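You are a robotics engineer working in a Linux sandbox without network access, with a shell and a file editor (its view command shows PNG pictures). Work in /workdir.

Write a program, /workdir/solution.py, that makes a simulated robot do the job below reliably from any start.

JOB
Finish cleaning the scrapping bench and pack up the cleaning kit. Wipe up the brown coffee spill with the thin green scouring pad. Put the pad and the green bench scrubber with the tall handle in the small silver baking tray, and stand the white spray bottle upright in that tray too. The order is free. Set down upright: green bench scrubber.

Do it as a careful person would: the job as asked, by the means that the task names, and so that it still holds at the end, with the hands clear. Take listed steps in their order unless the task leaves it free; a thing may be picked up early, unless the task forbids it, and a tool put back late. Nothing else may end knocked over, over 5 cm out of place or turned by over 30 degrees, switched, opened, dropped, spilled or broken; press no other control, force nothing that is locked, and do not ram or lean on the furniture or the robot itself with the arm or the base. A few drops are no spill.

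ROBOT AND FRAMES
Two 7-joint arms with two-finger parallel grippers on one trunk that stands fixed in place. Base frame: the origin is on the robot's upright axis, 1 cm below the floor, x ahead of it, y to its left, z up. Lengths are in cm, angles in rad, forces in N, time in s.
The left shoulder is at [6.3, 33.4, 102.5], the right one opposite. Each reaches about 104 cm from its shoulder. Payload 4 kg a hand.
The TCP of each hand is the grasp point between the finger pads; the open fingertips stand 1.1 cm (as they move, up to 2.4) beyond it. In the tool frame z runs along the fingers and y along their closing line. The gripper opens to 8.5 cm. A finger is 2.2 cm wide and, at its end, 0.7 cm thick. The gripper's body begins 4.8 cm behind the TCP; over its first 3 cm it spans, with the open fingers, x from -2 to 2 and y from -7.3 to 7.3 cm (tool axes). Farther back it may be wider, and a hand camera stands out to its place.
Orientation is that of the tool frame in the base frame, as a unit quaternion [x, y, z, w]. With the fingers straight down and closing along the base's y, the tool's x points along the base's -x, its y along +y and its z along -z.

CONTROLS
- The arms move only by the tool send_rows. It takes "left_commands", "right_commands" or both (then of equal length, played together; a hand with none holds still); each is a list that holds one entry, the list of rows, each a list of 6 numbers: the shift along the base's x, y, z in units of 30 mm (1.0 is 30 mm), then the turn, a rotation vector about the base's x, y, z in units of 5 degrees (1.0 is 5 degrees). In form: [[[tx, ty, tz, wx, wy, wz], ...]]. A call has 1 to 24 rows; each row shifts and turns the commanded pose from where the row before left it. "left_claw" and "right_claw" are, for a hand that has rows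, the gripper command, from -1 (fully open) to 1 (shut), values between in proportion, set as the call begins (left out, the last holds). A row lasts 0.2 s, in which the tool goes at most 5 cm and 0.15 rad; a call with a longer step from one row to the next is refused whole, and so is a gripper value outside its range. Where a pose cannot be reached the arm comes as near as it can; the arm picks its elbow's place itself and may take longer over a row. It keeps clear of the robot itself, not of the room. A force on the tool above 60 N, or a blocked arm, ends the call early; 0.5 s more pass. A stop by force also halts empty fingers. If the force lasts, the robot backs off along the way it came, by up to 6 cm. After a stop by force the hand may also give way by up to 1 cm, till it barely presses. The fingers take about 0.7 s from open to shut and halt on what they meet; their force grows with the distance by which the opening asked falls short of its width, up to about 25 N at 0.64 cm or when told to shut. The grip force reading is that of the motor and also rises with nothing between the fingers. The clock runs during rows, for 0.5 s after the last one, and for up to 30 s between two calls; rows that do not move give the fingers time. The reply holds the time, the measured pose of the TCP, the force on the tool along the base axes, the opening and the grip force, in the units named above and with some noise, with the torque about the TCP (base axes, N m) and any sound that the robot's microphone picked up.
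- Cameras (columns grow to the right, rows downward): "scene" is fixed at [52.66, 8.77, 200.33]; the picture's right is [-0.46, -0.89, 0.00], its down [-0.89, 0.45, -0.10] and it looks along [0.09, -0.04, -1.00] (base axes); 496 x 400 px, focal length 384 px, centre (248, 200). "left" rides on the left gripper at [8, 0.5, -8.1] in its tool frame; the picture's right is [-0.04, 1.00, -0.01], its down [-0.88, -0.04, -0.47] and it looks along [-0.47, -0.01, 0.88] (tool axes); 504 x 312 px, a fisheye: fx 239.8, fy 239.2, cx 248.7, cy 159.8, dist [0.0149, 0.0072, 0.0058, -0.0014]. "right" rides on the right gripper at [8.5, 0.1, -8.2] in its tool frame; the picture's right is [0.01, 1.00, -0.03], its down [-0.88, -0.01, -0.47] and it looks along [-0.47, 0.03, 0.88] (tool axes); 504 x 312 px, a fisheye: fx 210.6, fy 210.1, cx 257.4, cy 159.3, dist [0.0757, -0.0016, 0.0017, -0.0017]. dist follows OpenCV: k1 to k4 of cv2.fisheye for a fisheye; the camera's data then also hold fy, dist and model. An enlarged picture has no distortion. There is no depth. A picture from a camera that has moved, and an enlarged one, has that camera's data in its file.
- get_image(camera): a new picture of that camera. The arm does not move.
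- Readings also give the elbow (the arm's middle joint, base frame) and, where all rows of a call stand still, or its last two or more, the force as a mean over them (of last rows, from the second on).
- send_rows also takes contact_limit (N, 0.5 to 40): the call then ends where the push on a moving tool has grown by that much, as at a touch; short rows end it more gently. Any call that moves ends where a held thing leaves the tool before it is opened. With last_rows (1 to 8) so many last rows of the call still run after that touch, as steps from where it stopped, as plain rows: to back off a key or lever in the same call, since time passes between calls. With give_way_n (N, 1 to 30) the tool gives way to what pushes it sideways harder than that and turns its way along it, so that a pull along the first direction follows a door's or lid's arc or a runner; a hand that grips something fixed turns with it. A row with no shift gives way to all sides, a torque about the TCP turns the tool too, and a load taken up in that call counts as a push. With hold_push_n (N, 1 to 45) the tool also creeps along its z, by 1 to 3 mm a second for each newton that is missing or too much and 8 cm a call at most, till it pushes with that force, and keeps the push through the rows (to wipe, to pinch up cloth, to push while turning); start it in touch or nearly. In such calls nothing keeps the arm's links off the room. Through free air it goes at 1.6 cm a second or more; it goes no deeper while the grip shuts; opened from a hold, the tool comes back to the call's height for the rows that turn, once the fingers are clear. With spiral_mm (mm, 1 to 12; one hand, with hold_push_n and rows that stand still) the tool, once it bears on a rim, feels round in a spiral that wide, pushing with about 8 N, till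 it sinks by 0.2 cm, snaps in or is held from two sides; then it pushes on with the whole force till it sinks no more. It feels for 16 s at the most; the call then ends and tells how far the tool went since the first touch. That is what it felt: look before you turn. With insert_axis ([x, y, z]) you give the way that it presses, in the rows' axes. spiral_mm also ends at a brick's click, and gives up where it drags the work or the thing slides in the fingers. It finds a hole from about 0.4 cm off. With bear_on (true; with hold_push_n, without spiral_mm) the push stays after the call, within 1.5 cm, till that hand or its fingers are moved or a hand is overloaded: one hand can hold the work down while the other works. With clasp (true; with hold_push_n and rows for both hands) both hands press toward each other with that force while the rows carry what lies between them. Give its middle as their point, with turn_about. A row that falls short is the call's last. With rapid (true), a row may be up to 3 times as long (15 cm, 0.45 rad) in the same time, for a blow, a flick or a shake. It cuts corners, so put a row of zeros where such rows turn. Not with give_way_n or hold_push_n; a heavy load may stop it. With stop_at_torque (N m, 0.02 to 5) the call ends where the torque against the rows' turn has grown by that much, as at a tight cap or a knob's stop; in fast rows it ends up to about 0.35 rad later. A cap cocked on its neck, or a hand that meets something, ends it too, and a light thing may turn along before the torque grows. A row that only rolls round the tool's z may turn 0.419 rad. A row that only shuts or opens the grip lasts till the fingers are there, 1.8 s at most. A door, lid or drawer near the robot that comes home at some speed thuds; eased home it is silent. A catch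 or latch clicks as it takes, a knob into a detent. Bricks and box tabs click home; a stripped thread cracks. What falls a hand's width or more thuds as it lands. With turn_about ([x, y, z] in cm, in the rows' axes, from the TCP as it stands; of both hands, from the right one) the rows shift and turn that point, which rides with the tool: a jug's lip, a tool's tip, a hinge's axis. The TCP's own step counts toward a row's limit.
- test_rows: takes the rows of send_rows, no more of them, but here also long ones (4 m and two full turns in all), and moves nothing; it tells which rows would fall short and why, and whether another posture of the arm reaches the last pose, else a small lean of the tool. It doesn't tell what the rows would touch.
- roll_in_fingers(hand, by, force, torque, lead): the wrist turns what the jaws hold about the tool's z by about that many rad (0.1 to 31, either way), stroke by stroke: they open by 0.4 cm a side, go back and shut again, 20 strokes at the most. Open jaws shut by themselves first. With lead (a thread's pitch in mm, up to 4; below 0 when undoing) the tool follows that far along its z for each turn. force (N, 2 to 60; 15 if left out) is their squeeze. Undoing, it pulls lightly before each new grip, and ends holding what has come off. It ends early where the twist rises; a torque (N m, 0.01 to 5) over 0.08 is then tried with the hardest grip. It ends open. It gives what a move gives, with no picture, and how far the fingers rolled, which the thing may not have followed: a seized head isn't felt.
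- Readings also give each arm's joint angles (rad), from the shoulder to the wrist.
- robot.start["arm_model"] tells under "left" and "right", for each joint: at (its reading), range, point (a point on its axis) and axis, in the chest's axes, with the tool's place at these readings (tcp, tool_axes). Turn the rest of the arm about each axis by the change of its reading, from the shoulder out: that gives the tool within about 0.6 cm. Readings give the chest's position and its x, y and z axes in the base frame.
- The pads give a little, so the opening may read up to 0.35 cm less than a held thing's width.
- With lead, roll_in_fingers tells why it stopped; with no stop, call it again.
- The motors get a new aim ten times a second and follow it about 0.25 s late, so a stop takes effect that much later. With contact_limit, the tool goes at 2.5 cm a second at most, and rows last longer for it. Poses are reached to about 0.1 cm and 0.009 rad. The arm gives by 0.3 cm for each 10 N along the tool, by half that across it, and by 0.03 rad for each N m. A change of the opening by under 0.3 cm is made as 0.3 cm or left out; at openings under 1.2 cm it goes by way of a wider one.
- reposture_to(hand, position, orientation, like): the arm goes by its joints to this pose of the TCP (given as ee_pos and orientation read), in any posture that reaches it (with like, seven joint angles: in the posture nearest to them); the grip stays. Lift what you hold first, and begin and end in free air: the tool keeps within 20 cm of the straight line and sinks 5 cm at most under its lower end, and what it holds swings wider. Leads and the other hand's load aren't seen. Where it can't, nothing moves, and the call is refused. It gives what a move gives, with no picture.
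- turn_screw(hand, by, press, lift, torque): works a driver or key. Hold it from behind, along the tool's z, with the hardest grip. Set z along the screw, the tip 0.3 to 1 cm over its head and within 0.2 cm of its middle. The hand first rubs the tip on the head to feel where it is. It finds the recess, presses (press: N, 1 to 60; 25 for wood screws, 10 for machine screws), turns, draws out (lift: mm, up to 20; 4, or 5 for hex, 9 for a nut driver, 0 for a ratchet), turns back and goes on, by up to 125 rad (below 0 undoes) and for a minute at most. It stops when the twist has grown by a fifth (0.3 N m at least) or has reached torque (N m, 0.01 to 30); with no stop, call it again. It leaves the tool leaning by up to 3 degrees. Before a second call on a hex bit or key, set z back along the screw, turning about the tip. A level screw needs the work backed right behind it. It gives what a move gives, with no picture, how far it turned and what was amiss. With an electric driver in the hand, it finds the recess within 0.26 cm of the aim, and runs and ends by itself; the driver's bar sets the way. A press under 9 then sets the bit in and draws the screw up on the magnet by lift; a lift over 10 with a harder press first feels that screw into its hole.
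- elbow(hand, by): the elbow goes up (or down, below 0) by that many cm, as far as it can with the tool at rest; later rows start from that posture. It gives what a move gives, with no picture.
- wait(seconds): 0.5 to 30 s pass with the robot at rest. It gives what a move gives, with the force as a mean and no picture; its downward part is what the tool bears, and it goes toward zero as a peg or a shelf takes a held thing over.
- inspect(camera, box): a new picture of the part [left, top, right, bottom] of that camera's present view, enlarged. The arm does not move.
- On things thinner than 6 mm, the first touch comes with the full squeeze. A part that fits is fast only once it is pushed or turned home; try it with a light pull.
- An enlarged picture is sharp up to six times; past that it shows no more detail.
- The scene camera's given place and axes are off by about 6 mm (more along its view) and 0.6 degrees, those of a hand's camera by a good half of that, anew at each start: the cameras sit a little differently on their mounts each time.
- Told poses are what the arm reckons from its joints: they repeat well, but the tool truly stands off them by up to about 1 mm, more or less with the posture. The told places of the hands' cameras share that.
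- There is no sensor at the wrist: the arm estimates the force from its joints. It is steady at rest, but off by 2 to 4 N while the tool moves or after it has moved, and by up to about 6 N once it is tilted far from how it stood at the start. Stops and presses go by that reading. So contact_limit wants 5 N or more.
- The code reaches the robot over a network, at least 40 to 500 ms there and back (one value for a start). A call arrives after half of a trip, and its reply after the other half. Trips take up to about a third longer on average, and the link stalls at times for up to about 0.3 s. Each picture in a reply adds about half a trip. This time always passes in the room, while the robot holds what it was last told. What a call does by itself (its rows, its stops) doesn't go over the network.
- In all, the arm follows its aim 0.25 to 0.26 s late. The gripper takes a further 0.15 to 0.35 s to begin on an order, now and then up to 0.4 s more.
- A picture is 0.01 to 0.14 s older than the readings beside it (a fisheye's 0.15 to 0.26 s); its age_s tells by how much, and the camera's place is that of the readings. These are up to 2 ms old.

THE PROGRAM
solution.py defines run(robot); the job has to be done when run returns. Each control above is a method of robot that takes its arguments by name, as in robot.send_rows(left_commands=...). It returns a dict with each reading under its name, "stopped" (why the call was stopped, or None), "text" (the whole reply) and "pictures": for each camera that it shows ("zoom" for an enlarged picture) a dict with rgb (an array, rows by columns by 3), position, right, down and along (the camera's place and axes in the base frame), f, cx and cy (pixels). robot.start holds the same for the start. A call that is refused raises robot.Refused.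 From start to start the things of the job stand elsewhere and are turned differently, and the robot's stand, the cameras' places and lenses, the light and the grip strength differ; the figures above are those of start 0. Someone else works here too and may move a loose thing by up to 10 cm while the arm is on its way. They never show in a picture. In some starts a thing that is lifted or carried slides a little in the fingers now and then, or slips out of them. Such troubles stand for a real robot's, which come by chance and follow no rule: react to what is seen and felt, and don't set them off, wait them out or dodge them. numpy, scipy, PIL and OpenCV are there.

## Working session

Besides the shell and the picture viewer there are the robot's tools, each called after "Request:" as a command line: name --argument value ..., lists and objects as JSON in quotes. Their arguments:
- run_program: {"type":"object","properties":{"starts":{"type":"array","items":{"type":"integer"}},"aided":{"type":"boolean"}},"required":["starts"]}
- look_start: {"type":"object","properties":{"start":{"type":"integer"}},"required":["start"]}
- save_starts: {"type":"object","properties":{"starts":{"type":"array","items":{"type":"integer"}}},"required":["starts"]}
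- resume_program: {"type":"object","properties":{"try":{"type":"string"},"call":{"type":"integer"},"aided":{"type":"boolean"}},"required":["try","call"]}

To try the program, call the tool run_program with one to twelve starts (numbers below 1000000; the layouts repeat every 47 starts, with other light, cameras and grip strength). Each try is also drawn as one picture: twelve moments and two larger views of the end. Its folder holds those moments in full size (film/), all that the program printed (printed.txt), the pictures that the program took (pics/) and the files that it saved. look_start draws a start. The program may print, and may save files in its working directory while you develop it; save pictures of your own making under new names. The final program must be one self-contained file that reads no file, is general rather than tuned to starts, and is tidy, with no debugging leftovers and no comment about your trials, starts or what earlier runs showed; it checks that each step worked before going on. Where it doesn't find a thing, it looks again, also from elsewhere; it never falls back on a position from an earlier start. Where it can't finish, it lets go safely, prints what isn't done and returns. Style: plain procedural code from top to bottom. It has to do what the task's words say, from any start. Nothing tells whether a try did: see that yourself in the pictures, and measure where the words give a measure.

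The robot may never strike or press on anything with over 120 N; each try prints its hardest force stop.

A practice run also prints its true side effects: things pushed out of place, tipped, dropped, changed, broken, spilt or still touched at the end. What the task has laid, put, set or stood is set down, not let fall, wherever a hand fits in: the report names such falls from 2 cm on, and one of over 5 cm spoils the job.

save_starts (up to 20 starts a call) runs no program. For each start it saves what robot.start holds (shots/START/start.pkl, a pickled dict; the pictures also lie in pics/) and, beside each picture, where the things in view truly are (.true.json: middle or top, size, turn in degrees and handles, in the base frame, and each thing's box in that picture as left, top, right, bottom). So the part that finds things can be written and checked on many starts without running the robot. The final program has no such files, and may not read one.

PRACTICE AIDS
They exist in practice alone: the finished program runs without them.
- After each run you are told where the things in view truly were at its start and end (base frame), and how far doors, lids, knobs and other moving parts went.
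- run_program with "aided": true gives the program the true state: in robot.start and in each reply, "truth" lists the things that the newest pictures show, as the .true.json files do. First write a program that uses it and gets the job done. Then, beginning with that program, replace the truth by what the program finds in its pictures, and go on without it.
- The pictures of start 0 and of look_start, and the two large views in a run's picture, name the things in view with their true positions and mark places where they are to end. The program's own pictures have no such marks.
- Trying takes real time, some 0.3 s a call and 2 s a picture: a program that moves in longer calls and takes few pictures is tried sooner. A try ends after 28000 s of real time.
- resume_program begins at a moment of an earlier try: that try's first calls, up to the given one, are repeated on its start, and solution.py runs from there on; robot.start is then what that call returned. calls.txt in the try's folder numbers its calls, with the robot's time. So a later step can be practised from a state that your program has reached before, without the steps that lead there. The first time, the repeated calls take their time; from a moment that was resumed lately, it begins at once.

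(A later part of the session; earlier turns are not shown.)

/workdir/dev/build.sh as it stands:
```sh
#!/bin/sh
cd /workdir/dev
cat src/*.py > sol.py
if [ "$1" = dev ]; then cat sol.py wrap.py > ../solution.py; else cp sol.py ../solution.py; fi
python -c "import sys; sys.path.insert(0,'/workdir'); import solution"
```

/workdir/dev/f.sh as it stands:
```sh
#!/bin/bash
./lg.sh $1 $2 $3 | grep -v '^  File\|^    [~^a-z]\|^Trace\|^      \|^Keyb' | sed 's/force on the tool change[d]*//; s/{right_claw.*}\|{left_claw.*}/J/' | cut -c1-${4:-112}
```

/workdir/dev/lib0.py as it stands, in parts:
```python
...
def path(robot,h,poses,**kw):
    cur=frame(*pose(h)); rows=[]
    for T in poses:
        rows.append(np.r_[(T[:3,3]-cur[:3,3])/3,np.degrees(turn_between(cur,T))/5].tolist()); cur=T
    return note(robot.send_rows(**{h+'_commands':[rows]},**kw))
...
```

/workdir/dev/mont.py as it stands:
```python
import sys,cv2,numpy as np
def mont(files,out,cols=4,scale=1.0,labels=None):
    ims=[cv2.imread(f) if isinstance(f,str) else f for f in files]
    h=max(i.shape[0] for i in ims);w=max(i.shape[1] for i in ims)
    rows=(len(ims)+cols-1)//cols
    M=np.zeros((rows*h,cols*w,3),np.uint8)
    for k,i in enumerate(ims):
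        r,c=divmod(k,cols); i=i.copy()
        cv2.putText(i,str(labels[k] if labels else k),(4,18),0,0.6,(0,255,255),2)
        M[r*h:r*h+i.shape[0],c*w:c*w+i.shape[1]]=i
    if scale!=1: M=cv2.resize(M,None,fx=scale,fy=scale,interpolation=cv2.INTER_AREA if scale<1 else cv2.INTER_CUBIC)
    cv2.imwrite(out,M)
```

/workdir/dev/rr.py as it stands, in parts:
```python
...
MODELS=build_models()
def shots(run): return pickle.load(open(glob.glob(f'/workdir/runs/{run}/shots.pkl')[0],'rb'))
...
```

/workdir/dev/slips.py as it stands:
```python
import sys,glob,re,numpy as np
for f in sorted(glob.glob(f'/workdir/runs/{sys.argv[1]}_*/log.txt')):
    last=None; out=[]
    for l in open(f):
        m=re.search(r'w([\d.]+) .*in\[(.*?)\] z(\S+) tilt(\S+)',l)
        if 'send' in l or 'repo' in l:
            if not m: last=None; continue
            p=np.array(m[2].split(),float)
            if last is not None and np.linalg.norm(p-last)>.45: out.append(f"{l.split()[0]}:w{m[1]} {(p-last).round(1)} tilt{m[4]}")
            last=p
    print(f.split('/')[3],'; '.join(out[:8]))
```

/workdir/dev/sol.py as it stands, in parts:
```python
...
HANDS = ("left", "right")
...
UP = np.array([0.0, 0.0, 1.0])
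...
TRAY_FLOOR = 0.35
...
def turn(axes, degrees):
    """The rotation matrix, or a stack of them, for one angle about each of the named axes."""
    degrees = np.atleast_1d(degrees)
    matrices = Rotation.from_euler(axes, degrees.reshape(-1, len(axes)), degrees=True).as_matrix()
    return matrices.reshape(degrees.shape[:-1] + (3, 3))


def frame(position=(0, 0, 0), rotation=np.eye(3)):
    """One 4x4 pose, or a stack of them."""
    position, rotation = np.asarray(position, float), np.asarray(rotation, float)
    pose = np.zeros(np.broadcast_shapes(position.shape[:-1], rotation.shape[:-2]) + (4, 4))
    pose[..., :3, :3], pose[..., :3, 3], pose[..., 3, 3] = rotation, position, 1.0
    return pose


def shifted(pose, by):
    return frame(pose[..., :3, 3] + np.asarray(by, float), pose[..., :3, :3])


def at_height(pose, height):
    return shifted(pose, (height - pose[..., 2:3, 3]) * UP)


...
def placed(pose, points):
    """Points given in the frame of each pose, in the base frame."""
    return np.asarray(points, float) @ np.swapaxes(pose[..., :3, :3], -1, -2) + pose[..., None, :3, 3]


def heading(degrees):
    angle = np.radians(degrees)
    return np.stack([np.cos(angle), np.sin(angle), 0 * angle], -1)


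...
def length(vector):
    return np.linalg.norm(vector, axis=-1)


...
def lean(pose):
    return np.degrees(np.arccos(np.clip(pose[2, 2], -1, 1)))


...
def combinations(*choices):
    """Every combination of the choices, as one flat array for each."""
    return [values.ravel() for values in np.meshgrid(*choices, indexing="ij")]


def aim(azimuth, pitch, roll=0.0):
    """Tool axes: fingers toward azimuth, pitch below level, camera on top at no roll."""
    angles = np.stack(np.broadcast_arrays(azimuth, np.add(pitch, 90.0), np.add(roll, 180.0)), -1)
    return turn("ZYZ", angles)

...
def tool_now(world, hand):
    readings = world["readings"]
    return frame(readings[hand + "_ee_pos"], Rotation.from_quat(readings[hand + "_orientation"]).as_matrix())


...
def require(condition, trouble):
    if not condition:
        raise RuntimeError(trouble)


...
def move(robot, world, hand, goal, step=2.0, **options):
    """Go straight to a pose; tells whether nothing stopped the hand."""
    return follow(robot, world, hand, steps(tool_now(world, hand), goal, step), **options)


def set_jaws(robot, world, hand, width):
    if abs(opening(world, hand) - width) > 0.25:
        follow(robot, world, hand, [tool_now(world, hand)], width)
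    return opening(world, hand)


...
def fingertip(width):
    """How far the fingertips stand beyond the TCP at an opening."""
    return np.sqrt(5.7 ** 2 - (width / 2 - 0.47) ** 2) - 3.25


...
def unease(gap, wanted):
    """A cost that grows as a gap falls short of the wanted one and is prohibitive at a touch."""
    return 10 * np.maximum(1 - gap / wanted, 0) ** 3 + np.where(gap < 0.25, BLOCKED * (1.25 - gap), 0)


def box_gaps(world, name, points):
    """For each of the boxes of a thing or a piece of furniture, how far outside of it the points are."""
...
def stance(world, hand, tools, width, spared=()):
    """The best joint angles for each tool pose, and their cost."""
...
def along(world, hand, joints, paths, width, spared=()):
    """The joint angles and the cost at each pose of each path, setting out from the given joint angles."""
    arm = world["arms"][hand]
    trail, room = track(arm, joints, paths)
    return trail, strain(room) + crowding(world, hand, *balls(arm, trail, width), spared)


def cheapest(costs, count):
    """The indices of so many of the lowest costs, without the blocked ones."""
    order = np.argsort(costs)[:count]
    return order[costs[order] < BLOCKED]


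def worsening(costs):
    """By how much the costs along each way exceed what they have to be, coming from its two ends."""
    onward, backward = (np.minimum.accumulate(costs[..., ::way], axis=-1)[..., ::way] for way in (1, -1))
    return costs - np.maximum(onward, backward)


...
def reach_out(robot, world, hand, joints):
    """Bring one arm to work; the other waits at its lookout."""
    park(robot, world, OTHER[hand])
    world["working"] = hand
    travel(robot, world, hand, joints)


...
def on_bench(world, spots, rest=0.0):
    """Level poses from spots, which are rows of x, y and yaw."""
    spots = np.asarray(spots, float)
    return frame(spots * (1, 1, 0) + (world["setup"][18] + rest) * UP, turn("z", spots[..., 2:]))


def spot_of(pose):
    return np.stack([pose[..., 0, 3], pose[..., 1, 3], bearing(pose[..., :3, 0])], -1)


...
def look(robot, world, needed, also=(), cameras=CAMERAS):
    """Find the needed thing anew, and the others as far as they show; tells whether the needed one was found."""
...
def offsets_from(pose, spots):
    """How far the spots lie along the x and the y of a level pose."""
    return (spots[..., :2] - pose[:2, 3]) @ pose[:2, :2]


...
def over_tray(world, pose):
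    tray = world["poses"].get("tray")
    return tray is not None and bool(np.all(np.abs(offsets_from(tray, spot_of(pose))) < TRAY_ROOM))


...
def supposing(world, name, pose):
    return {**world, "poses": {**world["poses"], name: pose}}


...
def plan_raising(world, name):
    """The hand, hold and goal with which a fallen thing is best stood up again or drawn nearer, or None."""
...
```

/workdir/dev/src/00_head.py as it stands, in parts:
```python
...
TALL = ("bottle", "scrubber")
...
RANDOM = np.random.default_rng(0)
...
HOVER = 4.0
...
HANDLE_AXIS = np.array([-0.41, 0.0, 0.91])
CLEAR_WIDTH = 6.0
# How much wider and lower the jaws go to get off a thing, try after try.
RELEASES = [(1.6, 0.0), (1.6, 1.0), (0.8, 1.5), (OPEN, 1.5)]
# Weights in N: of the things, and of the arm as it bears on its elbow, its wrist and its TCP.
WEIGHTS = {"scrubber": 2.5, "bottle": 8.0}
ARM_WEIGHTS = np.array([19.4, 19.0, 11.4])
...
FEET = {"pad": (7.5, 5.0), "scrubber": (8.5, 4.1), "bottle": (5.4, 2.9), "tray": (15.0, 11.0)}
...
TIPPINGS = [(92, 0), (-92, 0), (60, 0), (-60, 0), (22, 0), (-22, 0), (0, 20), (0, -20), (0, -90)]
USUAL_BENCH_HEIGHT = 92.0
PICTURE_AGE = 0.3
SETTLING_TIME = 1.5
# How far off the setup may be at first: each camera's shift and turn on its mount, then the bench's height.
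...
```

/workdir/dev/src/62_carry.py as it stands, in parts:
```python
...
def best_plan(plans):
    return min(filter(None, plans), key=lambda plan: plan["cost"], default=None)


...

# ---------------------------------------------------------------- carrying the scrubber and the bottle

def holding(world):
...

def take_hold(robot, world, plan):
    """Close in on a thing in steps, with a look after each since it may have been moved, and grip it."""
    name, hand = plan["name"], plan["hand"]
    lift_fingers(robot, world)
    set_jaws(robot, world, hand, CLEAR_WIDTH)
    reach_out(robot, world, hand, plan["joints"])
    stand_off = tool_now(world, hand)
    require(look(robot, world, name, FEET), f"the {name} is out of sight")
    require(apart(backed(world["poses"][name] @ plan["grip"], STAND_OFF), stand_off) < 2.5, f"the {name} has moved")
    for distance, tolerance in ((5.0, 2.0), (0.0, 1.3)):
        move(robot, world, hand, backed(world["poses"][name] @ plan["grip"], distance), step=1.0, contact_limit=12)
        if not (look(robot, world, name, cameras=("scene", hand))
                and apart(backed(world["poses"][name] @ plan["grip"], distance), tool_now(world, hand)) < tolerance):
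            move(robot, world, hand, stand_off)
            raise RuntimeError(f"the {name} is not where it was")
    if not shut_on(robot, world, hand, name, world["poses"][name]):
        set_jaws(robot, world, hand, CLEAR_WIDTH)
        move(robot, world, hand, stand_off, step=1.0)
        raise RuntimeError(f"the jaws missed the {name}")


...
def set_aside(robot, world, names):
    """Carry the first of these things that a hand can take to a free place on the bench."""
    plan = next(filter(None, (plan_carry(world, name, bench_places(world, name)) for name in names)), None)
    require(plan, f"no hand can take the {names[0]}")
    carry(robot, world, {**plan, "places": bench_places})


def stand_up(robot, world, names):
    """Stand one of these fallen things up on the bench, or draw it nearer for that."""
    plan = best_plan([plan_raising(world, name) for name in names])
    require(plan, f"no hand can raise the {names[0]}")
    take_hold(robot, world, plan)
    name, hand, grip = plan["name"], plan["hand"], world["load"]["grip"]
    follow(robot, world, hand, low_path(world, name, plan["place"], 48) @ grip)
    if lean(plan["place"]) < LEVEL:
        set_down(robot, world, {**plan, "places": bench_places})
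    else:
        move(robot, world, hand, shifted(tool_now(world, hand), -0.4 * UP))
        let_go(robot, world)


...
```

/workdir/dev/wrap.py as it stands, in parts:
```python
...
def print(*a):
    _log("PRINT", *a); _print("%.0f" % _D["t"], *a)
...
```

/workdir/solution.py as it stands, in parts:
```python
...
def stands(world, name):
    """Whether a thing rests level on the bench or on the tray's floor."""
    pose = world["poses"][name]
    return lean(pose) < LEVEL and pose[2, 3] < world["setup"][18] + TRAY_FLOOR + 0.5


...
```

Request:
run_program --starts '[4702,4705,4706,4708]' --aided true

```text
start 4702: the program ran to its end; ended at 369 s after 213 calls; force stops 0; side effects: none; picture: runs/040_start4702/film.png
truly, at the start (base frame, cm): scouring pad middle [80.4, 4.0, 92.1], turned -27.0 degrees; baking tray middle [62.3, 27.5, 92.6], turned 82.0 degrees; bench scrubber middle [92.8, 32.4, 101.8], turned 111.0 degrees; sanitiser bottle middle [89.2, -22.2, 105.1], turned 157.0 degrees
truly, at the end (base frame, cm): scouring pad middle [59.4, 33.8, 92.5], turned 81.0 degrees; baking tray middle [62.3, 27.5, 92.6], turned 82.0 degrees; bench scrubber middle [61.2, 19.7, 102.2], turned 173.0 degrees; sanitiser bottle middle [69.2, 32.8, 105.5], turned 81.0 degrees; sanitiser bottle trigger middle [68.6, 29.2, 114.6], turned to -0.0 degrees (shut 0.0, open 20.0)
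truly, parts that move: sanitiser bottle trigger turns from 0 (shut) to 20 (open) degrees: -0 at the start, -0 to -0 on the way, -0 at the end
369 Done: the spill is wiped up and the kit stands in the tray.
t 369 cpu 79

start 4705: the program ran to its end; ended at 405 s after 219 calls; force stops 0; side effects: none; picture: runs/040_start4705/film.png
truly, at the start (base frame, cm): scouring pad middle [73.4, -19.8, 91.5], turned -134.0 degrees; baking tray middle [57.8, 11.0, 92.1], turned -166.0 degrees; bench scrubber middle [89.7, 29.9, 101.2], turned -32.0 degrees; sanitiser bottle middle [75.9, -39.0, 104.5], turned 31.0 degrees
truly, at the end (base frame, cm): scouring pad middle [62.7, 16.4, 91.9], turned -166.0 degrees; baking tray middle [58.0, 11.1, 92.1], turned -166.0 degrees; bench scrubber middle [50.4, 9.2, 101.6], turned -76.0 degrees; sanitiser bottle middle [65.4, 7.5, 104.9], turned 14.0 degrees; sanitiser bottle trigger middle [61.8, 6.6, 114.0], turned to -0.0 degrees (shut 0.0, open 20.0)
truly, parts that move: sanitiser bottle trigger turns from 0 (shut) to 20 (open) degrees: -0 at the start, -0 to -0 on the way, -0 at the end
404 Done: the spill is wiped up and the kit stands in the tray.
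t 404 cpu 69

start 4706: the program ran to its end; ended at 466 s after 214 calls; force stops 0; side effects: none; picture: runs/040_start4706/film.png
truly, at the start (base frame, cm): scouring pad middle [81.3, -21.3, 91.5], turned -103.0 degrees; baking tray middle [56.8, 26.1, 92.0], turned -81.0 degrees; bench scrubber middle [76.0, 26.4, 101.2], turned 94.0 degrees; sanitiser bottle middle [93.5, -15.2, 104.5], turned 126.0 degrees
truly, at the end (base frame, cm): scouring pad middle [53.6, 20.1, 91.9], turned -82.0 degrees; baking tray middle [56.8, 26.1, 92.0], turned -81.0 degrees; bench scrubber middle [55.4, 34.2, 101.6], turned -171.0 degrees; sanitiser bottle middle [63.2, 20.4, 104.9], turned 96.0 degrees; sanitiser bottle trigger middle [63.6, 16.8, 114.0], turned to -0.0 degrees (shut 0.0, open 20.0)
truly, parts that move: sanitiser bottle trigger turns from 0 (shut) to 20 (open) degrees: -0 at the start, -0 to -0 on the way, -0 at the end; rinse tap lever turns from 0 (shut) to 60 (open) degrees: -0 at the start, -0 to -0 on the way, -0 at the end
463 Done: the spill is wiped up and the kit stands in the tray.
t 463 cpu 70

start 4708: the program ran to its end; ended at 474 s after 238 calls; force stops 0; side effects: none; picture: runs/040_start4708/film.png
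truly, at the start (base frame, cm): scouring pad middle [73.2, -11.5, 91.6], turned 147.0 degrees; baking tray middle [61.4, 14.2, 92.1], turned 168.0 degrees; bench scrubber middle [73.3, 35.0, 101.3], turned -145.0 degrees; sanitiser bottle middle [94.2, -36.7, 104.6], turned -157.0 degrees
truly, at the end (base frame, cm): scouring pad middle [66.2, 9.0, 92.0], turned 169.0 degrees; baking tray middle [61.4, 14.2, 92.1], turned 168.0 degrees; bench scrubber middle [53.7, 15.6, 101.7], turned -101.0 degrees; sanitiser bottle middle [69.1, 18.0, 105.0], turned 168.0 degrees; sanitiser bottle trigger middle [72.7, 17.3, 114.1], turned to -0.0 degrees (shut 0.0, open 20.0)
truly, parts that move: rinse tap lever turns from 0 (shut) to 60 (open) degrees: -0 at the start, -0 to -0 on the way, -0 at the end; sanitiser bottle trigger turns from 0 (shut) to 20 (open) degrees: -0 at the start, -0 to -0 on the way, -0 at the end; mug cupboard left door turns from 0 (shut) to 105 (open) degrees: 0 at the start, 0 to 0 on the way, 0 at the end
471 Done: the spill is wiped up and the kit stands in the tray.
t 471 cpu 82
```

```bash
cd /workdir/runs; for b in 019 021 025 028 029 036 037 038 040; do echo "== $b ($(ls -d ${b}_* | wc -l))"; cat ${b}_*/printed.txt | grep Trouble | sed 's/^[0-9]* //' | sort | uniq -c; done; cd ../dev; python slips.py 040 | cut -c1-400; python slips.py 036 | cut -c1-400
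```

```text
== 019 (12)
      2 Trouble: there is no way to carry the scrubber
== 021 (8)
      2 Trouble: not found: bottle
      1 Trouble: row 1 steps farther than a row can; nothing moved
      4 Trouble: test drop bottle
      8 Trouble: test drop pad
      3 Trouble: test drop scrubber
      2 Trouble: the bottle is out of sight
      1 Trouble: the left arm was stopped on its way
== 025 (12)
      1 Trouble: the bottle is out of sight
      1 Trouble: the bottle slipped out of the fingers
== 028 (12)
== 029 (7)
      1 Trouble: the bottle slipped out of the fingers
== 036 (8)
== 037 (10)
      3 Trouble: the left arm was stopped on its way
== 038 (12)
      8 Trouble: no hand can raise the bottle
      1 Trouble: the bottle is not where it was
      3 Trouble: the bottle slipped out of the fingers
      4 Trouble: there is no way to carry the bottle
      2 Trouble: there is no way to carry the scrubber
== 040 (4)
040_start4702 
040_start4705 104:w0.49 [0.  0.  0.8] tilt50; 193:w2.16 [-0.6 -0.  -0.2] tilt4
040_start4706 184:w2.97 [-0.9  0.1 -0.2] tilt0
040_start4708 
036_start105 
036_start113 
036_start36 
036_start61 
036_start68 
036_start78 191:w2.97 [-0.5  0.  -0.1] tilt2
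036_start79 
036_start83 
```

```bash
cd /workdir/dev; nproc; cat > t22.py <<'E'
"""Worlds in which the bottle was carried -> toppled copies; is there a raising plan?"""
from rr import *
import sys,time
def cases(name='bottle'):
    g=np.random.default_rng(1); out=[]
    for f in sorted(glob.glob('/workdir/runs/0[234]*/shots.pkl')):
        run=f.split('/')[3]
        if run[:3] not in('025','028','036','040'): continue
        sh=[s for s in pickle.load(open(f,'rb')) if s['world']['load'].get('name')==name]
        for s in [sh[i] for i in g.choice(len(sh),min(4,len(sh)),replace=False)]:
            w=s['world']; w['readings']={k:v for k,v in w['readings'].items() if k!='truth'}
            P=tool_now(w,w['load']['hand'])@np.linalg.inv(w['load']['grip']); w['load']={}
            for h in HANDS: w['readings'][h+'_joint angles']=w['lookouts'][h]
            side=g.choice((-1,1)); sp=spot_of(P)+g.normal(0,20)*UP
            L=on_bench(w,sp)@frame((0,-side*g.uniform(1,7),2.85),turn('x',side*92))
            w['poses'][name]=L; w['troubles']=0; out.append((run,w))
    return out
if __name__=='__main__':
    C=cases(); pickle.dump(C,open('fallen.pkl','wb')); tally={}
    for i,(run,w) in enumerate(C):
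        w['models']=MODELS; L=w['poses']['bottle']; B=w['poses']['bench']; skin=placed(L,MODELS['bottle']['skin'])
        d=offsets_from(B,placed(L,[(0,0,0),(0,0,8),(0,0,27)]))[:,0]
        kind='off' if d[1]<0.5 else 'wall' if d[2]>61 else 'tray' if box_gaps(w,'tray',skin).min()<0 else 'free'
        p=None if kind=='off' else plan_raising(w,'bottle')
        res='none' if not p else 'up' if lean(p['place'])<5 else 'draw'
        tally[kind,res]=tally.get((kind,res),0)+1
        if res=='none' and kind!='off': print(i,run,kind,d.round(),'reach',[int(length((placed(L,[(0,0,18.8)])[0]-a['shoulder'])[:2])) for a in w['arms'].values()],'scr %.0f'%box_gaps(w,'scrubber',skin).min())
    print(tally)
E
timeout 560 python t22.py
```

```text
2
3 025_start100 wall [53. 61. 79.] reach [114, 110] scr 50
5 025_start101 free [33. 41. 60.] reach [97, 97] scr 5
8 025_start102 wall [55. 62. 80.] reach [132, 105] scr 67
9 025_start102 tray [36. 36. 37.] reach [74, 91] scr 4
10 025_start102 free [30. 28. 24.] reach [63, 90] scr -2
15 025_start103 free [42. 34. 15.] reach [60, 85] scr 58
16 025_start106 wall [61. 69. 88.] reach [148, 99] scr 79
17 025_start106 wall [49. 57. 76.] reach [132, 90] scr 60
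18 025_start106 free [19. 23. 30.] reach [100, 111] scr -1
21 025_start107 free [32. 38. 53.] reach [93, 89] scr 6
23 025_start107 tray [30. 38. 57.] reach [91, 106] scr -0
24 025_start110 free [54. 55. 56.] reach [124, 76] scr 40
25 025_start110 wall [48. 52. 62.] reach [126, 79] scr 37
31 025_start111 tray [27. 29. 35.] reach [71, 90] scr 7
32 025_start94 tray [33. 34. 36.] reach [72, 95] scr 3
35 025_start94 wall [46. 54. 73.] reach [116, 101] scr 23
36 025_start96 free [22. 16.  2.] reach [49, 71] scr -1
42 025_start98 tray [23. 29. 42.] reach [78, 96] scr -2
43 025_start98 tray [13. 19. 33.] reach [68, 87] scr -2
48 028_start142 wall [49. 57. 76.] reach [111, 110] scr 54
50 028_start142 wall [45. 53. 71.] reach [108, 103] scr 54
51 028_start142 wall [39. 47. 66.] reach [99, 105] scr 40
53 028_start144 wall [60. 65. 76.] reach [153, 92] scr 60
54 028_start144 free [44. 42. 37.] reach [103, 77] scr -0
57 028_start151 free [47. 51. 60.] reach [106, 98] scr 35
65 028_start159 wall [47. 55. 74.] reach [99, 120] scr 41
70 028_start160 free [34. 37. 44.] reach [81, 93] scr -1
73 028_start161 free [35. 42. 60.] reach [89, 102] scr 10
74 028_start161 wall [45. 50. 61.] reach [91, 109] scr 8
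75 028_start162 free [34. 42. 60.] reach [107, 99] scr 18
81 028_start164 wall [57. 62. 75.] reach [151, 92] scr 55
83 028_start165 wall [47. 52. 63.] reach [118, 98] scr 61
84 028_start165 wall [48. 54. 70.] reach [119, 103] scr 61
89 028_start167 free [45. 48. 54.] reach [99, 94] scr 48
91 028_start169 tray [24. 26. 32.] reach [66, 105] scr -1
96 036_start105 tray [28. 30. 35.] reach [75, 93] scr 9
98 036_start113 free [25. 29. 38.] reach [78, 81] scr 1
100 036_start113 wall [43. 50. 69.] reach [120, 99] scr 36
101 036_start113 tray [27. 26. 22.] reach [62, 88] scr 5
105 036_start61 tray [31. 23.  4.] reach [52, 77] scr 41
107 036_start61 wall [46. 52. 69.] reach [103, 110] scr 31
112 036_start78 wall [37. 44. 62.] reach [99, 102] scr 12
113 036_start78 wall [41. 48. 66.] reach [102, 107] scr 16
116 036_start79 tray [25. 21. 12.] reach [57, 80] scr -1
119 036_start79 free [42. 44. 49.] reach [90, 98] scr 24
124 040_start4702 tray [34. 26.  8.] reach [59, 73] scr -2
125 040_start4702 tray [18. 19. 21.] reach [62, 77] scr -1
126 040_start4702 tray [19. 20. 24.] reach [65, 79] scr -1
131 040_start4706 wall [45. 52. 69.] reach [101, 105] scr 36
132 040_start4706 wall [51. 59. 78.] reach [114, 108] scr 50
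134 040_start4706 wall [52. 57. 69.] reach [104, 106] scr 45
136 040_start4708 tray [28. 30. 36.] reach [72, 103] scr -1
138 040_start4708 wall [52. 55. 63.] reach [130, 95] scr 72
{('free', 'draw'): 6, ('free', 'up'): 55, ('wall', 'none'): 23, ('free', 'none'): 15, ('wall', 'up'): 3, ('tray', 'none'): 15, ('tray', 'up'): 20, ('wall', 'draw'): 1, ('off', 'none'): 1}
```

```bash
cd /workdir/dev; cat > t22.py <<'E'
"""Worlds in which the bottle was carried -> toppled copies (till first touch); is there a raising plan?"""
from rr import *
import sys,time,os
def cases(name='bottle'):
    if os.path.exists('fallen2.pkl'): return pickle.load(open('fallen2.pkl','rb'))
    g=np.random.default_rng(1); out=[]
    for f in sorted(glob.glob('/workdir/runs/0[234]*/shots.pkl')):
        run=f.split('/')[3]
        if run[:3] not in('025','028','036','040'): continue
        sh=[s for s in pickle.load(open(f,'rb')) if s['world']['load'].get('name')==name]
        for s in [sh[i] for i in g.choice(len(sh),min(4,len(sh)),replace=False)]:
            w=s['world']; w['readings']={k:v for k,v in w['readings'].items() if k!='truth'}
            P=tool_now(w,w['load']['hand'])@np.linalg.inv(w['load']['grip']); w['load']={}
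            for h in HANDS: w['readings'][h+'_joint angles']=w['lookouts'][h]
            side=g.choice((-1,1)); sp=spot_of(P)+g.normal(0,15)*UP; inside=over_tray(w,P)
            base=on_bench(w,sp,TRAY_FLOOR*inside)@frame((0,-side*2.85,0))
            for a in range(20,93,2):
                L=base@frame(rotation=turn('x',side*a))@frame((0,side*2.85,0)); sk=placed(L,MODELS[name]['skin']); far=MODELS[name]['skin'][:,2]>3
                if box_gaps(w,'bench',sk)[1].min()<-.5 or box_gaps(w,'tray',sk[far]).min()<0 or box_gaps(w,'scrubber',sk)[0].min()<0: break
            w['poses'][name]=L; w['troubles']=0; out.append((run,w))
    pickle.dump(out,open('fallen2.pkl','wb')); return out
def kind(w):
    L=w['poses']['bottle']; d=offsets_from(w['poses']['bench'],placed(L,[(0,0,0),(0,0,8),(0,0,27)]))[:,0]
    return 'off' if d[1]<0.5 else 'wall' if d[2]>58 else 'tray' if box_gaps(w,'tray',placed(L,MODELS['bottle']['skin'])).min()<0.3 else 'free',d
if __name__=='__main__':
    C=cases(); tally={}; bad=[]
    for i,(run,w) in enumerate(C):
        w['models']=MODELS; L=w['poses']['bottle']; k,d=kind(w); skin=placed(L,MODELS['bottle']['skin'])
        p=None if k=='off' else plan_raising(w,'bottle')
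        res='none' if not p else 'up' if lean(p['place'])<5 else 'draw'
        if res=='none' and k!='off':
            if plan_raising(supposing(w,'scrubber',frame()),'bottle'): res='aside'
            else: print(i,k,d.round(),'lean %.0f'%lean(L),'reach',[int(length((placed(L,[(0,0,18.8)])[0]-a['shoulder'])[:2])) for a in w['arms'].values()],'scr %.0f'%box_gaps(w,'scrubber',skin).min())
            bad.append(i)
        tally[k,res]=tally.get((k,res),0)+1
    print(tally); print(bad)
E
timeout 560 python t22.py
```

```text
19 wall [58. 60. 67.] lean 20 reach [133, 83] scr 77
29 free [28. 31. 41.] lean 92 reach [76, 93] scr 5
32 wall [39. 45. 59.] lean 92 reach [95, 96] scr 1
73 free [42. 46. 54.] lean 92 reach [95, 93] scr 22
85 free [44. 47. 54.] lean 92 reach [113, 92] scr 58
89 free [44. 42. 40.] lean 92 reach [119, 86] scr 74
112 wall [33. 41. 59.] lean 88 reach [100, 94] scr 13
119 free [43. 47. 56.] lean 92 reach [111, 91] scr 44
135 free [50. 51. 53.] lean 92 reach [124, 88] scr 69
{('free', 'draw'): 2, ('wall', 'up'): 5, ('tray', 'up'): 32, ('free', 'up'): 82, ('wall', 'draw'): 2, ('free', 'aside'): 4, ('wall', 'none'): 3, ('free', 'none'): 6, ('off', 'none'): 1, ('tray', 'aside'): 2}
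[16, 19, 29, 32, 54, 70, 73, 85, 89, 101, 112, 119, 125, 126, 135]
```

```bash
cd /workdir/dev; python - <<'E'
import re
p='src/62_carry.py'; s=open(p).read()
print('plan_raising' in s, 'def stand_up' in s)
new='''def plan_raking(world, name):
    """How two fingertips best press on a fallen thing's body and draw it into the open, or None."""
    pose, plans = world["poses"][name], []
    skin, (belly, neck) = placed(pose, world["models"][name]["skin"]), placed(pose, [BELLIES[name] * UP, 18 * UP])
    top = (*belly[:2], skin[np.argsort(length((skin - belly)[:, :2]))[:6], 2].max())
    direction, distance = combinations(np.arange(0, 360, 30), (7, 14))
    shifts = np.linspace(0, distance[:, None] * heading(direction), 5, axis=1)
    swept = skin + shifts[:, :, None]
    depths = offsets_from(world["poses"]["bench"], swept)[..., 0]
    gaps = [box_gaps(world, other, swept).min((0, 3)) for other in ("tray", *TALL) if other != name]
    tight = sum(unease(gap, 12.0) for gap in (*gaps, depths.min(-1), BENCH_DEPTH - depths.max(-1)))
    azimuth, pitch = combinations(np.arange(0, 360, 20), (30, 45, 60, 75))
    tools = frame(top, aim(azimuth, pitch)) @ frame((1.1, 0, -fingertip(RAKING_WIDTH)))
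    for hand, arm in world["arms"].items():
        joints, costs = stance(world, hand, shifted(tools, HOVER * UP), RAKING_WIDTH)
        hold, way = combinations(cheapest(costs + (75 - pitch) / 10, 12), np.arange(len(shifts)))
        if len(hold):
            paths = shifted(tools[hold, None], shifts[way])
            far = np.maximum(length(neck + shifts[way, -1] - arm["shoulder"]) - 72, 0)
            costs = costs[hold] + (75 - pitch[hold]) / 10 + far + (worsening(tight).max(1) + tight[:, -1])[way]
            costs += along(world, hand, joints[hold], paths, RAKING_WIDTH, [name])[1].max(1)
            plans += [{"cost": costs[best], "hand": hand, "joints": joints[hold[best]], "path": paths[best]}
                      for best in cheapest(costs, 1)]
    return best_plan(plans)


# ---------------------------------------------------------------- carrying the scrubber and the bottle
'''
s=s.replace('# ---------------------------------------------------------------- carrying the scrubber and the bottle\n',new)
old=s[s.index('def stand_up'):s.index('    take_hold(robot, world, plan)\n    name, hand, grip')]
new='''def rake(robot, world, name):
    """Draw a fallen thing that no hand can grip into the open under the fingertips."""
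    plan, before = plan_raking(world, name), world["poses"][name]
    require(plan, f"no hand gets at the fallen {name}")
    hand, path = plan["hand"], plan["path"]
    set_jaws(robot, world, hand, RAKING_WIDTH)
    reach_out(robot, world, hand, plan["joints"])
    require(look(robot, world, name, FEET), f"the {name} is out of sight")
    require(length((world["poses"][name] - before)[:2, 3]) < 2, f"the {name} has moved")
    move(robot, world, hand, shifted(path[0], -2.5 * UP), step=0.25, contact_limit=14)
    move(robot, world, hand, at_height(path[-1], tool_now(world, hand)[2, 3]), step=0.4)
    move(robot, world, hand, shifted(tool_now(world, hand), 2 * HOVER * UP), step=1.0)


def stand_up(robot, world, names):
    """Stand one of these fallen things up on the bench, or else bring it nearer or make room for that."""
    plan = best_plan([plan_raising(world, name) for name in names])
    if plan is None:
        in_the_way = [other for other in TALL
                      if other not in names and plan_raising(supposing(world, other, frame()), names[0])]
        if in_the_way and not world["troubles"] % 2:
            set_aside(robot, world, in_the_way)
        else:
            rake(robot, world, RANDOM.choice(names))
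        return
'''
s=s.replace(old,new); open(p,'w').write(s)
p='src/00_head.py'; s=open(p).read()
s=s.replace('CLEAR_WIDTH = 6.0\n','CLEAR_WIDTH = 6.0\nRAKING_WIDTH = 2.0\n# How far from its foot a fallen thing is pressed on.\nBELLIES = {"scrubber": 2.0, "bottle": 7.0}\n').replace('USUAL_BENCH_HEIGHT = 92.0\n','USUAL_BENCH_HEIGHT = 92.0\nBENCH_DEPTH = 60.0\n')
open(p,'w').write(s)
E
grep -n "BENCH_DEPTH\|RAKING_WIDTH =" src/*.py | head; grep -n "(60, -200" src/*.py
cat > t23.py <<'E'
from t22 import *
C=cases(); print(len(MODELS['bottle']['skin']))
for i in [16, 19, 29, 32, 54, 70, 73, 85, 89, 101, 112, 119, 125, 126, 135]:
    w=C[i][1]; w['models']=MODELS; out=[]
    for _ in range(3):
        t=time.time(); p=plan_raking(w,'bottle')
        if not p: out.append('none'); break
        sh=(p['path'][-1]-p['path'][0])[:3,3]; w['poses']['bottle']=shifted(w['poses']['bottle'],sh)
        out.append('%s c%.0f %s z%.1f pitch%.0f'%(p['hand'][0],p['cost'],sh[:2].round(),p['path'][0][2,3]-w['setup'][18],np.degrees(np.arcsin(-p['path'][0][2,2]))))
        q=plan_raising(w,'bottle')
        if q: out.append('raise %.0f'%q['cost']); break
    print(i,out)
E
python t23.py
```

```text
True True
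src/00_head.py:44:RAKING_WIDTH = 2.0
src/00_head.py:73:BENCH_DEPTH = 60.0
src/62_carry.py:221:    tight = sum(unease(gap, 12.0) for gap in (*gaps, depths.min(-1), BENCH_DEPTH - depths.max(-1)))
src/00_head.py:85:    "bench": [((0, -200, -99), (70, 200, 0)), ((60, -200, 0), (99, 200, 99)), ((51, -200, 29), (99, 200, 99)),
45
16 ['l c25 [-12.  -7.] z16.5 pitch45', 'raise 5']
19 ['none']
29 ['none']
32 ['r c22 [ -7. -12.] z8.0 pitch45', 'raise 27']
54 ['r c14 [ -7. -12.] z9.2 pitch45', 'raise 17']
70 ['l c65 [ -7. -12.] z10.0 pitch60', 'raise 7']
73 ['r c13 [-12.  -7.] z7.6 pitch30', 'raise 16']
85 ['r c9 [-14.   0.] z8.0 pitch45', 'raise 16']
89 ['r c4 [-14.   0.] z8.0 pitch45', 'raise 16']
101 ['l c13 [-12.   7.] z10.0 pitch60', 'raise 10']
112 ['r c12 [-12.  -7.] z8.5 pitch45', 'raise 13']
119 ['r c9 [-14.   0.] z8.0 pitch45', 'raise 16']
125 ['l c199 [0. 7.] z12.2 pitch30', 'raise 296']
126 ['l c8 [ 6. -4.] z8.3 pitch60', 'raise 23']
135 ['r c7 [-12.   7.] z8.0 pitch45', 'raise 16']
```

```bash
cd /workdir/dev; python - <<'E'
p='src/62_carry.py'; s=open(p).read()
s=s.replace('''    skin, (belly, neck) = placed(pose, world["models"][name]["skin"]), placed(pose, [BELLIES[name] * UP, 18 * UP])
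    top = (*belly[:2], skin[np.argsort(length((skin - belly)[:, :2]))[:6], 2].max())
''','''    points, (belly, neck) = placed(pose, world["models"][name]["points"]), placed(pose, [BELLIES[name] * UP, 18 * UP])
    top = points[np.argmax(points[:, 2] - length((points - belly)[:, :2]) ** 2)]
''').replace("    swept = skin + shifts[:, :, None]\n","    swept = points + shifts[:, :, None]\n")
a=s.index('def rake(');b=s.index('    take_hold(robot, world, plan)\n    name, hand, grip')
s=s[:a]+'''def rake(robot, world, name, plan):
    """Draw a fallen thing into the open under the fingertips."""
    hand, path, before = plan["hand"], plan["path"], world["poses"][name]
    set_jaws(robot, world, hand, RAKING_WIDTH)
    reach_out(robot, world, hand, plan["joints"])
    require(look(robot, world, name, FEET), f"the {name} is out of sight")
    require(length((world["poses"][name] - before)[:2, 3]) < 2, f"the {name} has moved")
    move(robot, world, hand, shifted(path[0], -2.5 * UP), step=0.25, contact_limit=14)
    move(robot, world, hand, at_height(path[-1], tool_now(world, hand)[2, 3]), step=0.4)
    move(robot, world, hand, shifted(tool_now(world, hand), 2 * HOVER * UP), step=1.0)


def get_at(robot, world, name):
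    """Where no hand can grip a fallen thing, take the other tall one out of the way or rake the fallen one out."""
    other, plan = TALL[1 - TALL.index(name)], plan_raking(world, name)
    in_the_way = plan is None or plan_raising(supposing(world, other, frame()), name)
    if in_the_way and stands(world, other) and world["troubles"] % 2 == 0:
        set_aside(robot, world, [other])
    else:
        require(plan, f"no hand gets at the fallen {name}")
        rake(robot, world, name, plan)


def stand_up(robot, world, names):
    """Stand one of these fallen things up on the bench, or draw it nearer for that."""
    plan = best_plan([plan_raising(world, name) for name in names])
    if plan is None:
        get_at(robot, world, names[world["troubles"] % len(names)])
        return
'''+s[b:]
open(p,'w').write(s)
p='src/00_head.py'; s=open(p).read()
s=s.replace('''    "bench": [((0, -200, -99), (70, 200, 0)), ((60, -200, 0), (99, 200, 99)), ((51, -200, 29), (99, 200, 99)),
''','''    "bench": [((0, -200, -99), (70, 200, 0)), ((BENCH_DEPTH, -200, 0), (99, 200, 99)), ((51, -200, 29), (99, 200, 99)),
''')
open(p,'w').write(s)
E
grep -n "def stands" -A4 src/*.py; sed -i "s/print(len(MODELS\['bottle'\]\['skin'\]))/print(len(MODELS['bottle']['points']))/" t23.py; python t23.py
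cat > res2.py <<'E'


_first = first_world
def first_world(start):
    w = _first(start); w["spill"] = np.zeros((0, 3)); w["marks"] = np.array([(60, -30, 0), (60, 35, 0)], float)
    w["poses"]["bottle"] = frame((90, 0, 92)); w["working"] = "left"
    return w
_LIMIT = 1500
E
./build.sh dev; cat res2.py >> ../solution.py
```

```text
src/60_places.py:32:def stands(world, name):
src/60_places.py-33-    """Whether a thing rests level on the bench or on the tray's floor."""
src/60_places.py-34-    pose = world["poses"][name]
src/60_places.py-35-    return lean(pose) < LEVEL and pose[2, 3] < world["setup"][18] + TRAY_FLOOR + 0.5
src/60_places.py-36-
1507
16 ['r c35 [ -7. -12.] z15.5 pitch30', 'raise 5']
19 ['none']
29 ['l c51 [  0. -14.] z8.1 pitch60', 'r c6 [-12.  -7.] z8.1 pitch60', 'raise 15']
32 ['r c23 [ -7. -12.] z7.9 pitch45', 'raise 27']
54 ['r c30 [  0. -14.] z9.0 pitch45', 'raise 13']
70 ['l c15 [ -7. -12.] z9.7 pitch60', 'raise 7']
73 ['r c12 [-12.  -7.] z7.9 pitch45', 'raise 16']
85 ['r c9 [-14.   0.] z7.9 pitch45', 'raise 16']
89 ['r c4 [-14.   0.] z7.9 pitch45', 'raise 16']
101 ['l c16 [ -7. -12.] z9.7 pitch75', 'raise 7']
112 ['r c12 [-12.  -7.] z8.4 pitch45', 'raise 13']
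119 ['r c9 [-14.   0.] z7.9 pitch45', 'raise 16']
125 ['l c27 [12. -7.] z11.4 pitch30', 'l c6 [ 0. -7.] z11.9 pitch60', 'raise 22']
126 ['r c6 [  0. -14.] z8.3 pitch75', 'raise 14']
135 ['r c8 [-12.   7.] z7.6 pitch30', 'raise 16']
```

Request:
resume_program --try "038_start4702" --call 292 --aided true

```text
start 4702: the program ran to its end; ended at 946 s after 217 calls; force stops 0; side effects: none; picture: runs/041_start4702/film.png
truly, at the start (base frame, cm): scouring pad middle [80.4, 4.0, 92.1], turned -27.0 degrees; baking tray middle [62.3, 27.5, 92.6], turned 82.0 degrees; bench scrubber middle [92.8, 32.4, 101.8], turned 111.0 degrees; sanitiser bottle middle [89.2, -22.2, 105.1], turned 157.0 degrees
truly, at the end (base frame, cm): scouring pad middle [59.1, 34.4, 92.5], turned 82.0 degrees; baking tray middle [62.3, 27.5, 92.6], turned 82.0 degrees; bench scrubber middle [61.1, 19.7, 102.2], turned 173.0 degrees; sanitiser bottle middle [68.7, 32.9, 105.5], turned 81.0 degrees; sanitiser bottle trigger middle [68.1, 29.2, 114.6], turned to -0.0 degrees (shut 0.0, open 20.0)
truly, parts that move: sanitiser bottle trigger turns from 0 (shut) to 20 (open) degrees: -0 at the start, -0 to -0 on the way, -0 at the end
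700 Trouble: the bottle is not where it was
732 Trouble: the bottle is not where it was
763 Trouble: the bottle is not where it was
794 Trouble: the bottle is not where it was
837 Trouble: there is no way to carry the bottle
837 Trouble: there is no way to carry the bottle
837 Trouble: there is no way to carry the bottle
946 Done: the spill is wiped up and the kit stands in the tray.
t 946 cpu 68
```

```bash
cd /workdir/dev; ./f.sh 041_start4702 0 175 125 | grep -v repo | head -130
```

```text
0 survey
    #0 pad m0.66 [59.1 34.0 81.5] err [0.0 -0.4 -0.3] yaw -0.5 
    #0 bottle NOT FOUND m0.17 [90.0 0.0 0.0] err [-6.1 -16.0 11.1] yaw -62.0 lean 0.0/91
3 stand_up
4 send l 1 [49.4 36.9 127.7] F[2 -4 -3] w2.03 J
    #1 bottle m0.62 [83.6 22.5 62.2] err [-0.4 -0.1 -0.0] yaw 0.2 lean 91.2/91
11 send l 24 [89.7 19.9 99.7] F[-0 -1 -0] w2.03 {cl: 14} STOP24 
12 send l 24 [84.9 11.7 99.6] F[-1 -4 -1] w2.03
13 send l 12 [82.5 7.6 99.6] F[2 -1 -1] w2.03
14 send l 8 [82.4 7.6 107.7] F[1 -4 -1] w2.03
19 send l 1 [49.4 36.8 127.7] F[0 -5 -3] w6.05 J
19 survey
    #2 pad m0.68 [59.1 34.3 81.1] err [0.0 -0.1 0.0] yaw -0.9 
22 stand_up
23 send l 1 [49.4 36.8 127.7] F[1 -5 -3] w2.03 J
    #3 bottle m0.60 [83.4 22.1 64.3] err [-0.3 -0.1 -0.1] yaw 0.3 lean 91.2/91
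31 send l 24 [89.5 19.9 99.7] F[2 -3 0] w2.06 {cl: 14} STOP24 
32 send l 24 [84.7 11.6 99.6] F[2 -4 -1] w2.03
33 send l 12 [82.3 7.6 99.7] F[1 -2 -0] w2.03
34 send l 8 [82.3 7.5 107.6] F[-1 -4 -2] w2.03
38 send l 1 [49.5 36.9 127.7] F[2 -5 -2] w6.09 J
38 survey
    #4 pad m0.69 [59.2 34.4 81.3] err [0.1 0.0 -0.1] yaw -0.7 
41 stand_up
42 send l 1 [49.5 36.9 127.7] F[2 -5 -2] w2.03 J
    #5 bottle m0.59 [83.1 21.4 68.2] err [-0.2 -0.0 -0.1] yaw 0.2 lean 91.2/91
49 send l 24 [89.4 19.7 99.6] F[-2 -2 13] w2.06 {cl: 14}
50 send l 3 [89.5 19.7 99.6] F[0 -2 17] w2.13 {cl: 14}
51 MOVED bottle [-4.4 -8.3 0.0] 91
51 send l 24 [84.7 11.3 99.7] F[2 -3 17] w2.06
52 MOVED bottle [-2.5 -4.2 0.0] 91
52 send l 12 [82.2 7.1 99.7] F[0 -4 18] w2.03
53 send l 8 [82.1 7.4 105.4] F[1 -3 -1] w2.03
59 send l 1 [49.5 36.9 127.7] F[2 -4 -1] w6.05 J
59 survey
    #6 pad m0.70 [59.2 34.4 81.2] err [0.1 0.0 -0.2] yaw -0.8 
    #6 bottle NOT FOUND m0.22 [83.1 21.4 68.2] err [6.7 12.3 -0.1] yaw -1.8 lean 91.2/91
62 stand_up
62 take_hold
    #7 bottle m0.52 [76.1 8.7 70.7] err [-0.2 0.0 -0.3] yaw 0.7 lean 90.9/91
67 send r 9 [90.1 0.2 98.0] F[2 -1 -1] w5.95 {cl: 12}
    #8 bottle m0.46 [76.7 9.0 69.6] err [0.3 0.1 -1.1] yaw -0.4 lean 88.5/91
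70 send r 6 [93.7 1.9 94.8] F[-0 -3 3] w6.19 {cl: 12}
    #9 bottle NOT FOUND m0.45 [76.7 9.0 69.6] err [0.3 0.1 -1.1] yaw -0.4 lean 88.5/91
73 send r 7 [85.0 -2.5 103.1] F[0 -1 -0] w5.95
73 PRINT Trouble: the bottle is not where it was
74 survey
    #10 pad m0.69 [59.2 34.5 81.2] err [0.1 0.1 -0.2] yaw -0.8 
77 stand_up
77 take_hold
    #11 bottle m0.51 [76.1 8.6 70.8] err [-0.1 0.0 -0.3] yaw 0.8 lean 90.9/91
82 send r 9 [90.2 0.3 98.0] F[0 -1 -1] w5.95 {cl: 12}
    #12 bottle m0.46 [76.7 9.0 69.6] err [0.3 0.1 -1.1] yaw -0.4 lean 88.1/91
85 send r 6 [93.7 1.9 94.7] F[-0 -3 4] w6.19 {cl: 12}
    #13 bottle NOT FOUND m0.46 [76.7 9.0 69.6] err [0.3 0.1 -1.1] yaw -0.4 lean 88.1/91
88 send r 7 [84.9 -2.6 103.2] F[1 0 -2] w5.95
88 PRINT Trouble: the bottle is not where it was
89 survey
    #14 pad m0.70 [59.2 34.5 81.4] err [0.1 0.1 -0.2] yaw -0.6 
92 stand_up
92 take_hold
    #15 bottle m0.52 [76.1 8.7 70.7] err [-0.1 0.0 -0.3] yaw 0.7 lean 90.9/91
97 send r 9 [90.2 0.2 98.2] F[1 -0 -1] w5.95 {cl: 12}
    #16 bottle m0.46 [76.7 9.1 69.5] err [0.3 0.1 -1.1] yaw -0.5 lean 88.2/91
100 send r 6 [93.5 1.9 94.9] F[1 -1 0] w6.09 {cl: 12} STOP6 
    #17 bottle NOT FOUND m0.47 [76.7 9.1 69.5] err [0.3 0.1 -1.1] yaw -0.5 lean 88.2/91
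103 send r 7 [85.2 -2.8 103.5] F[2 -1 -1] w5.95
103 PRINT Trouble: the bottle is not where it was
104 survey
    #18 pad m0.71 [59.2 34.6 81.2] err [0.1 0.2 -0.3] yaw -0.8 
107 stand_up
107 take_hold
    #19 bottle m0.52 [76.1 8.7 70.7] err [-0.1 0.1 -0.4] yaw 0.7 lean 90.9/91
112 send r 9 [90.2 0.2 98.0] F[0 -1 -1] w5.95 {cl: 12}
    #20 bottle m0.46 [76.7 9.1 69.4] err [0.3 0.1 -1.1] yaw -0.6 lean 88.4/91
115 send r 6 [93.6 1.9 94.7] F[-0 -3 4] w6.19 {cl: 12}
    #21 bottle NOT FOUND m0.46 [76.7 9.1 69.4] err [0.3 0.1 -1.1] yaw -0.6 lean 88.4/91
118 send r 7 [85.1 -2.5 103.1] F[1 -1 -2] w5.95
118 PRINT Trouble: the bottle is not where it was
119 survey
    #22 pad m0.70 [59.2 34.6 81.2] err [0.1 0.2 -0.3] yaw -0.8 
122 stand_up
122 take_hold
    #23 bottle m0.53 [76.2 8.9 70.9] err [0.0 0.3 0.0] yaw 0.9 lean 90.8/91
127 send r 8 [90.2 0.4 98.3] F[1 -0 -2] w5.95 {cl: 12}
    #24 bottle m0.51 [76.1 8.9 70.7] err [-0.1 0.3 0.0] yaw 0.7 lean 90.8/91
130 send r 5 [93.3 2.3 95.5] F[-1 -3 4] w6.05 {cl: 12}
    #25 bottle m0.46 [76.2 8.9 70.7] err [-0.0 0.2 0.1] yaw 0.7 lean 91.0/91
133 MOVED bottle [0.0 0.4 0.0] 91
133 send r 1 [93.2 2.4 95.1] F[4 -1 -1] w3.18 J
134 send r 24 [82.8 1.0 107.3] F[4 0 -1] w3.08 in[4.9 0.0 -1.2] z11.8 tilt44
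135 send r 24 [65.1 2.6 110.3] F[2 1 1] w3.08 in[5.3 0.1 -0.3] z14.2 tilt17
135 set_down
    #26 bottle m0.67 [70.6 6.0 78.3] err [-0.1 0.3 -0.0] yaw -0.7 lean 16.6/17
139 send r 12 [66.1 0.6 114.7] F[1 -2 -9] w3.04 in[5.4 -0.0 -0.5] z17.7 tilt4
    #27 bottle m0.73 [66.2 0.3 79.5] err [-0.1 0.2 0.0] yaw 0.5 lean 4.0/4
142 PRINT Trouble: there is no way to carry the bottle
142 set_down
    #28 bottle m0.72 [66.2 0.3 79.4] err [-0.0 0.2 0.0] yaw 0.4 lean 4.0/4
145 PRINT Trouble: there is no way to carry the bottle
145 set_down
    #29 bottle m0.72 [66.2 0.3 79.5] err [-0.0 0.2 0.0] yaw 0.5 lean 4.0/3
148 PRINT Trouble: there is no way to carry the bottle
149 send r 24 [66.1 0.6 110.6] F[2 -3 -7] w3.04 {cl: 7} STOP11  in[5.3 -0.1 -0.6] z13.6 tilt3
149 let_go
150 MOVED bottle [-0.4 -0.5 -0.2] 0
150 send r 1 [66.1 0.6 110.7] F[2 -2 -2] w4.72 J
151 send r 1 [66.1 0.6 110.6] F[1 -2 -3] w4.72
152 send r 7 [62.9 -0.7 109.8] F[3 -1 -2] w4.72
155 send r 5 [57.0 -3.0 108.3] F[1 -2 -2] w4.72
    #31 bottle m0.65 [66.5 0.4 79.8] err [0.0 0.2 0.1] yaw -0.2 lean 0.2/0
161 send r 1 [50.0 -33.8 128.1] F[0 -1 -3] w5.98 J
161 survey
    #32 pad m0.71 [59.2 34.6 81.3] err [0.1 0.2 -0.0] yaw -0.7 
164 take_hold
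    #33 bottle m0.77 [66.6 0.4 80.2] err [0.1 0.2 0.2] yaw 0.2 
172 send l 9 [62.1 4.1 111.1] F[2 -3 1] w5.98 {cl: 12}
    #34 bottle m0.75 [66.5 0.4 80.0] err [0.0 0.2 0.2] yaw -0.0 
175 send l 5 [65.8 1.1 110.4] F[3 -3 -2] w5.98 {cl: 12}
```

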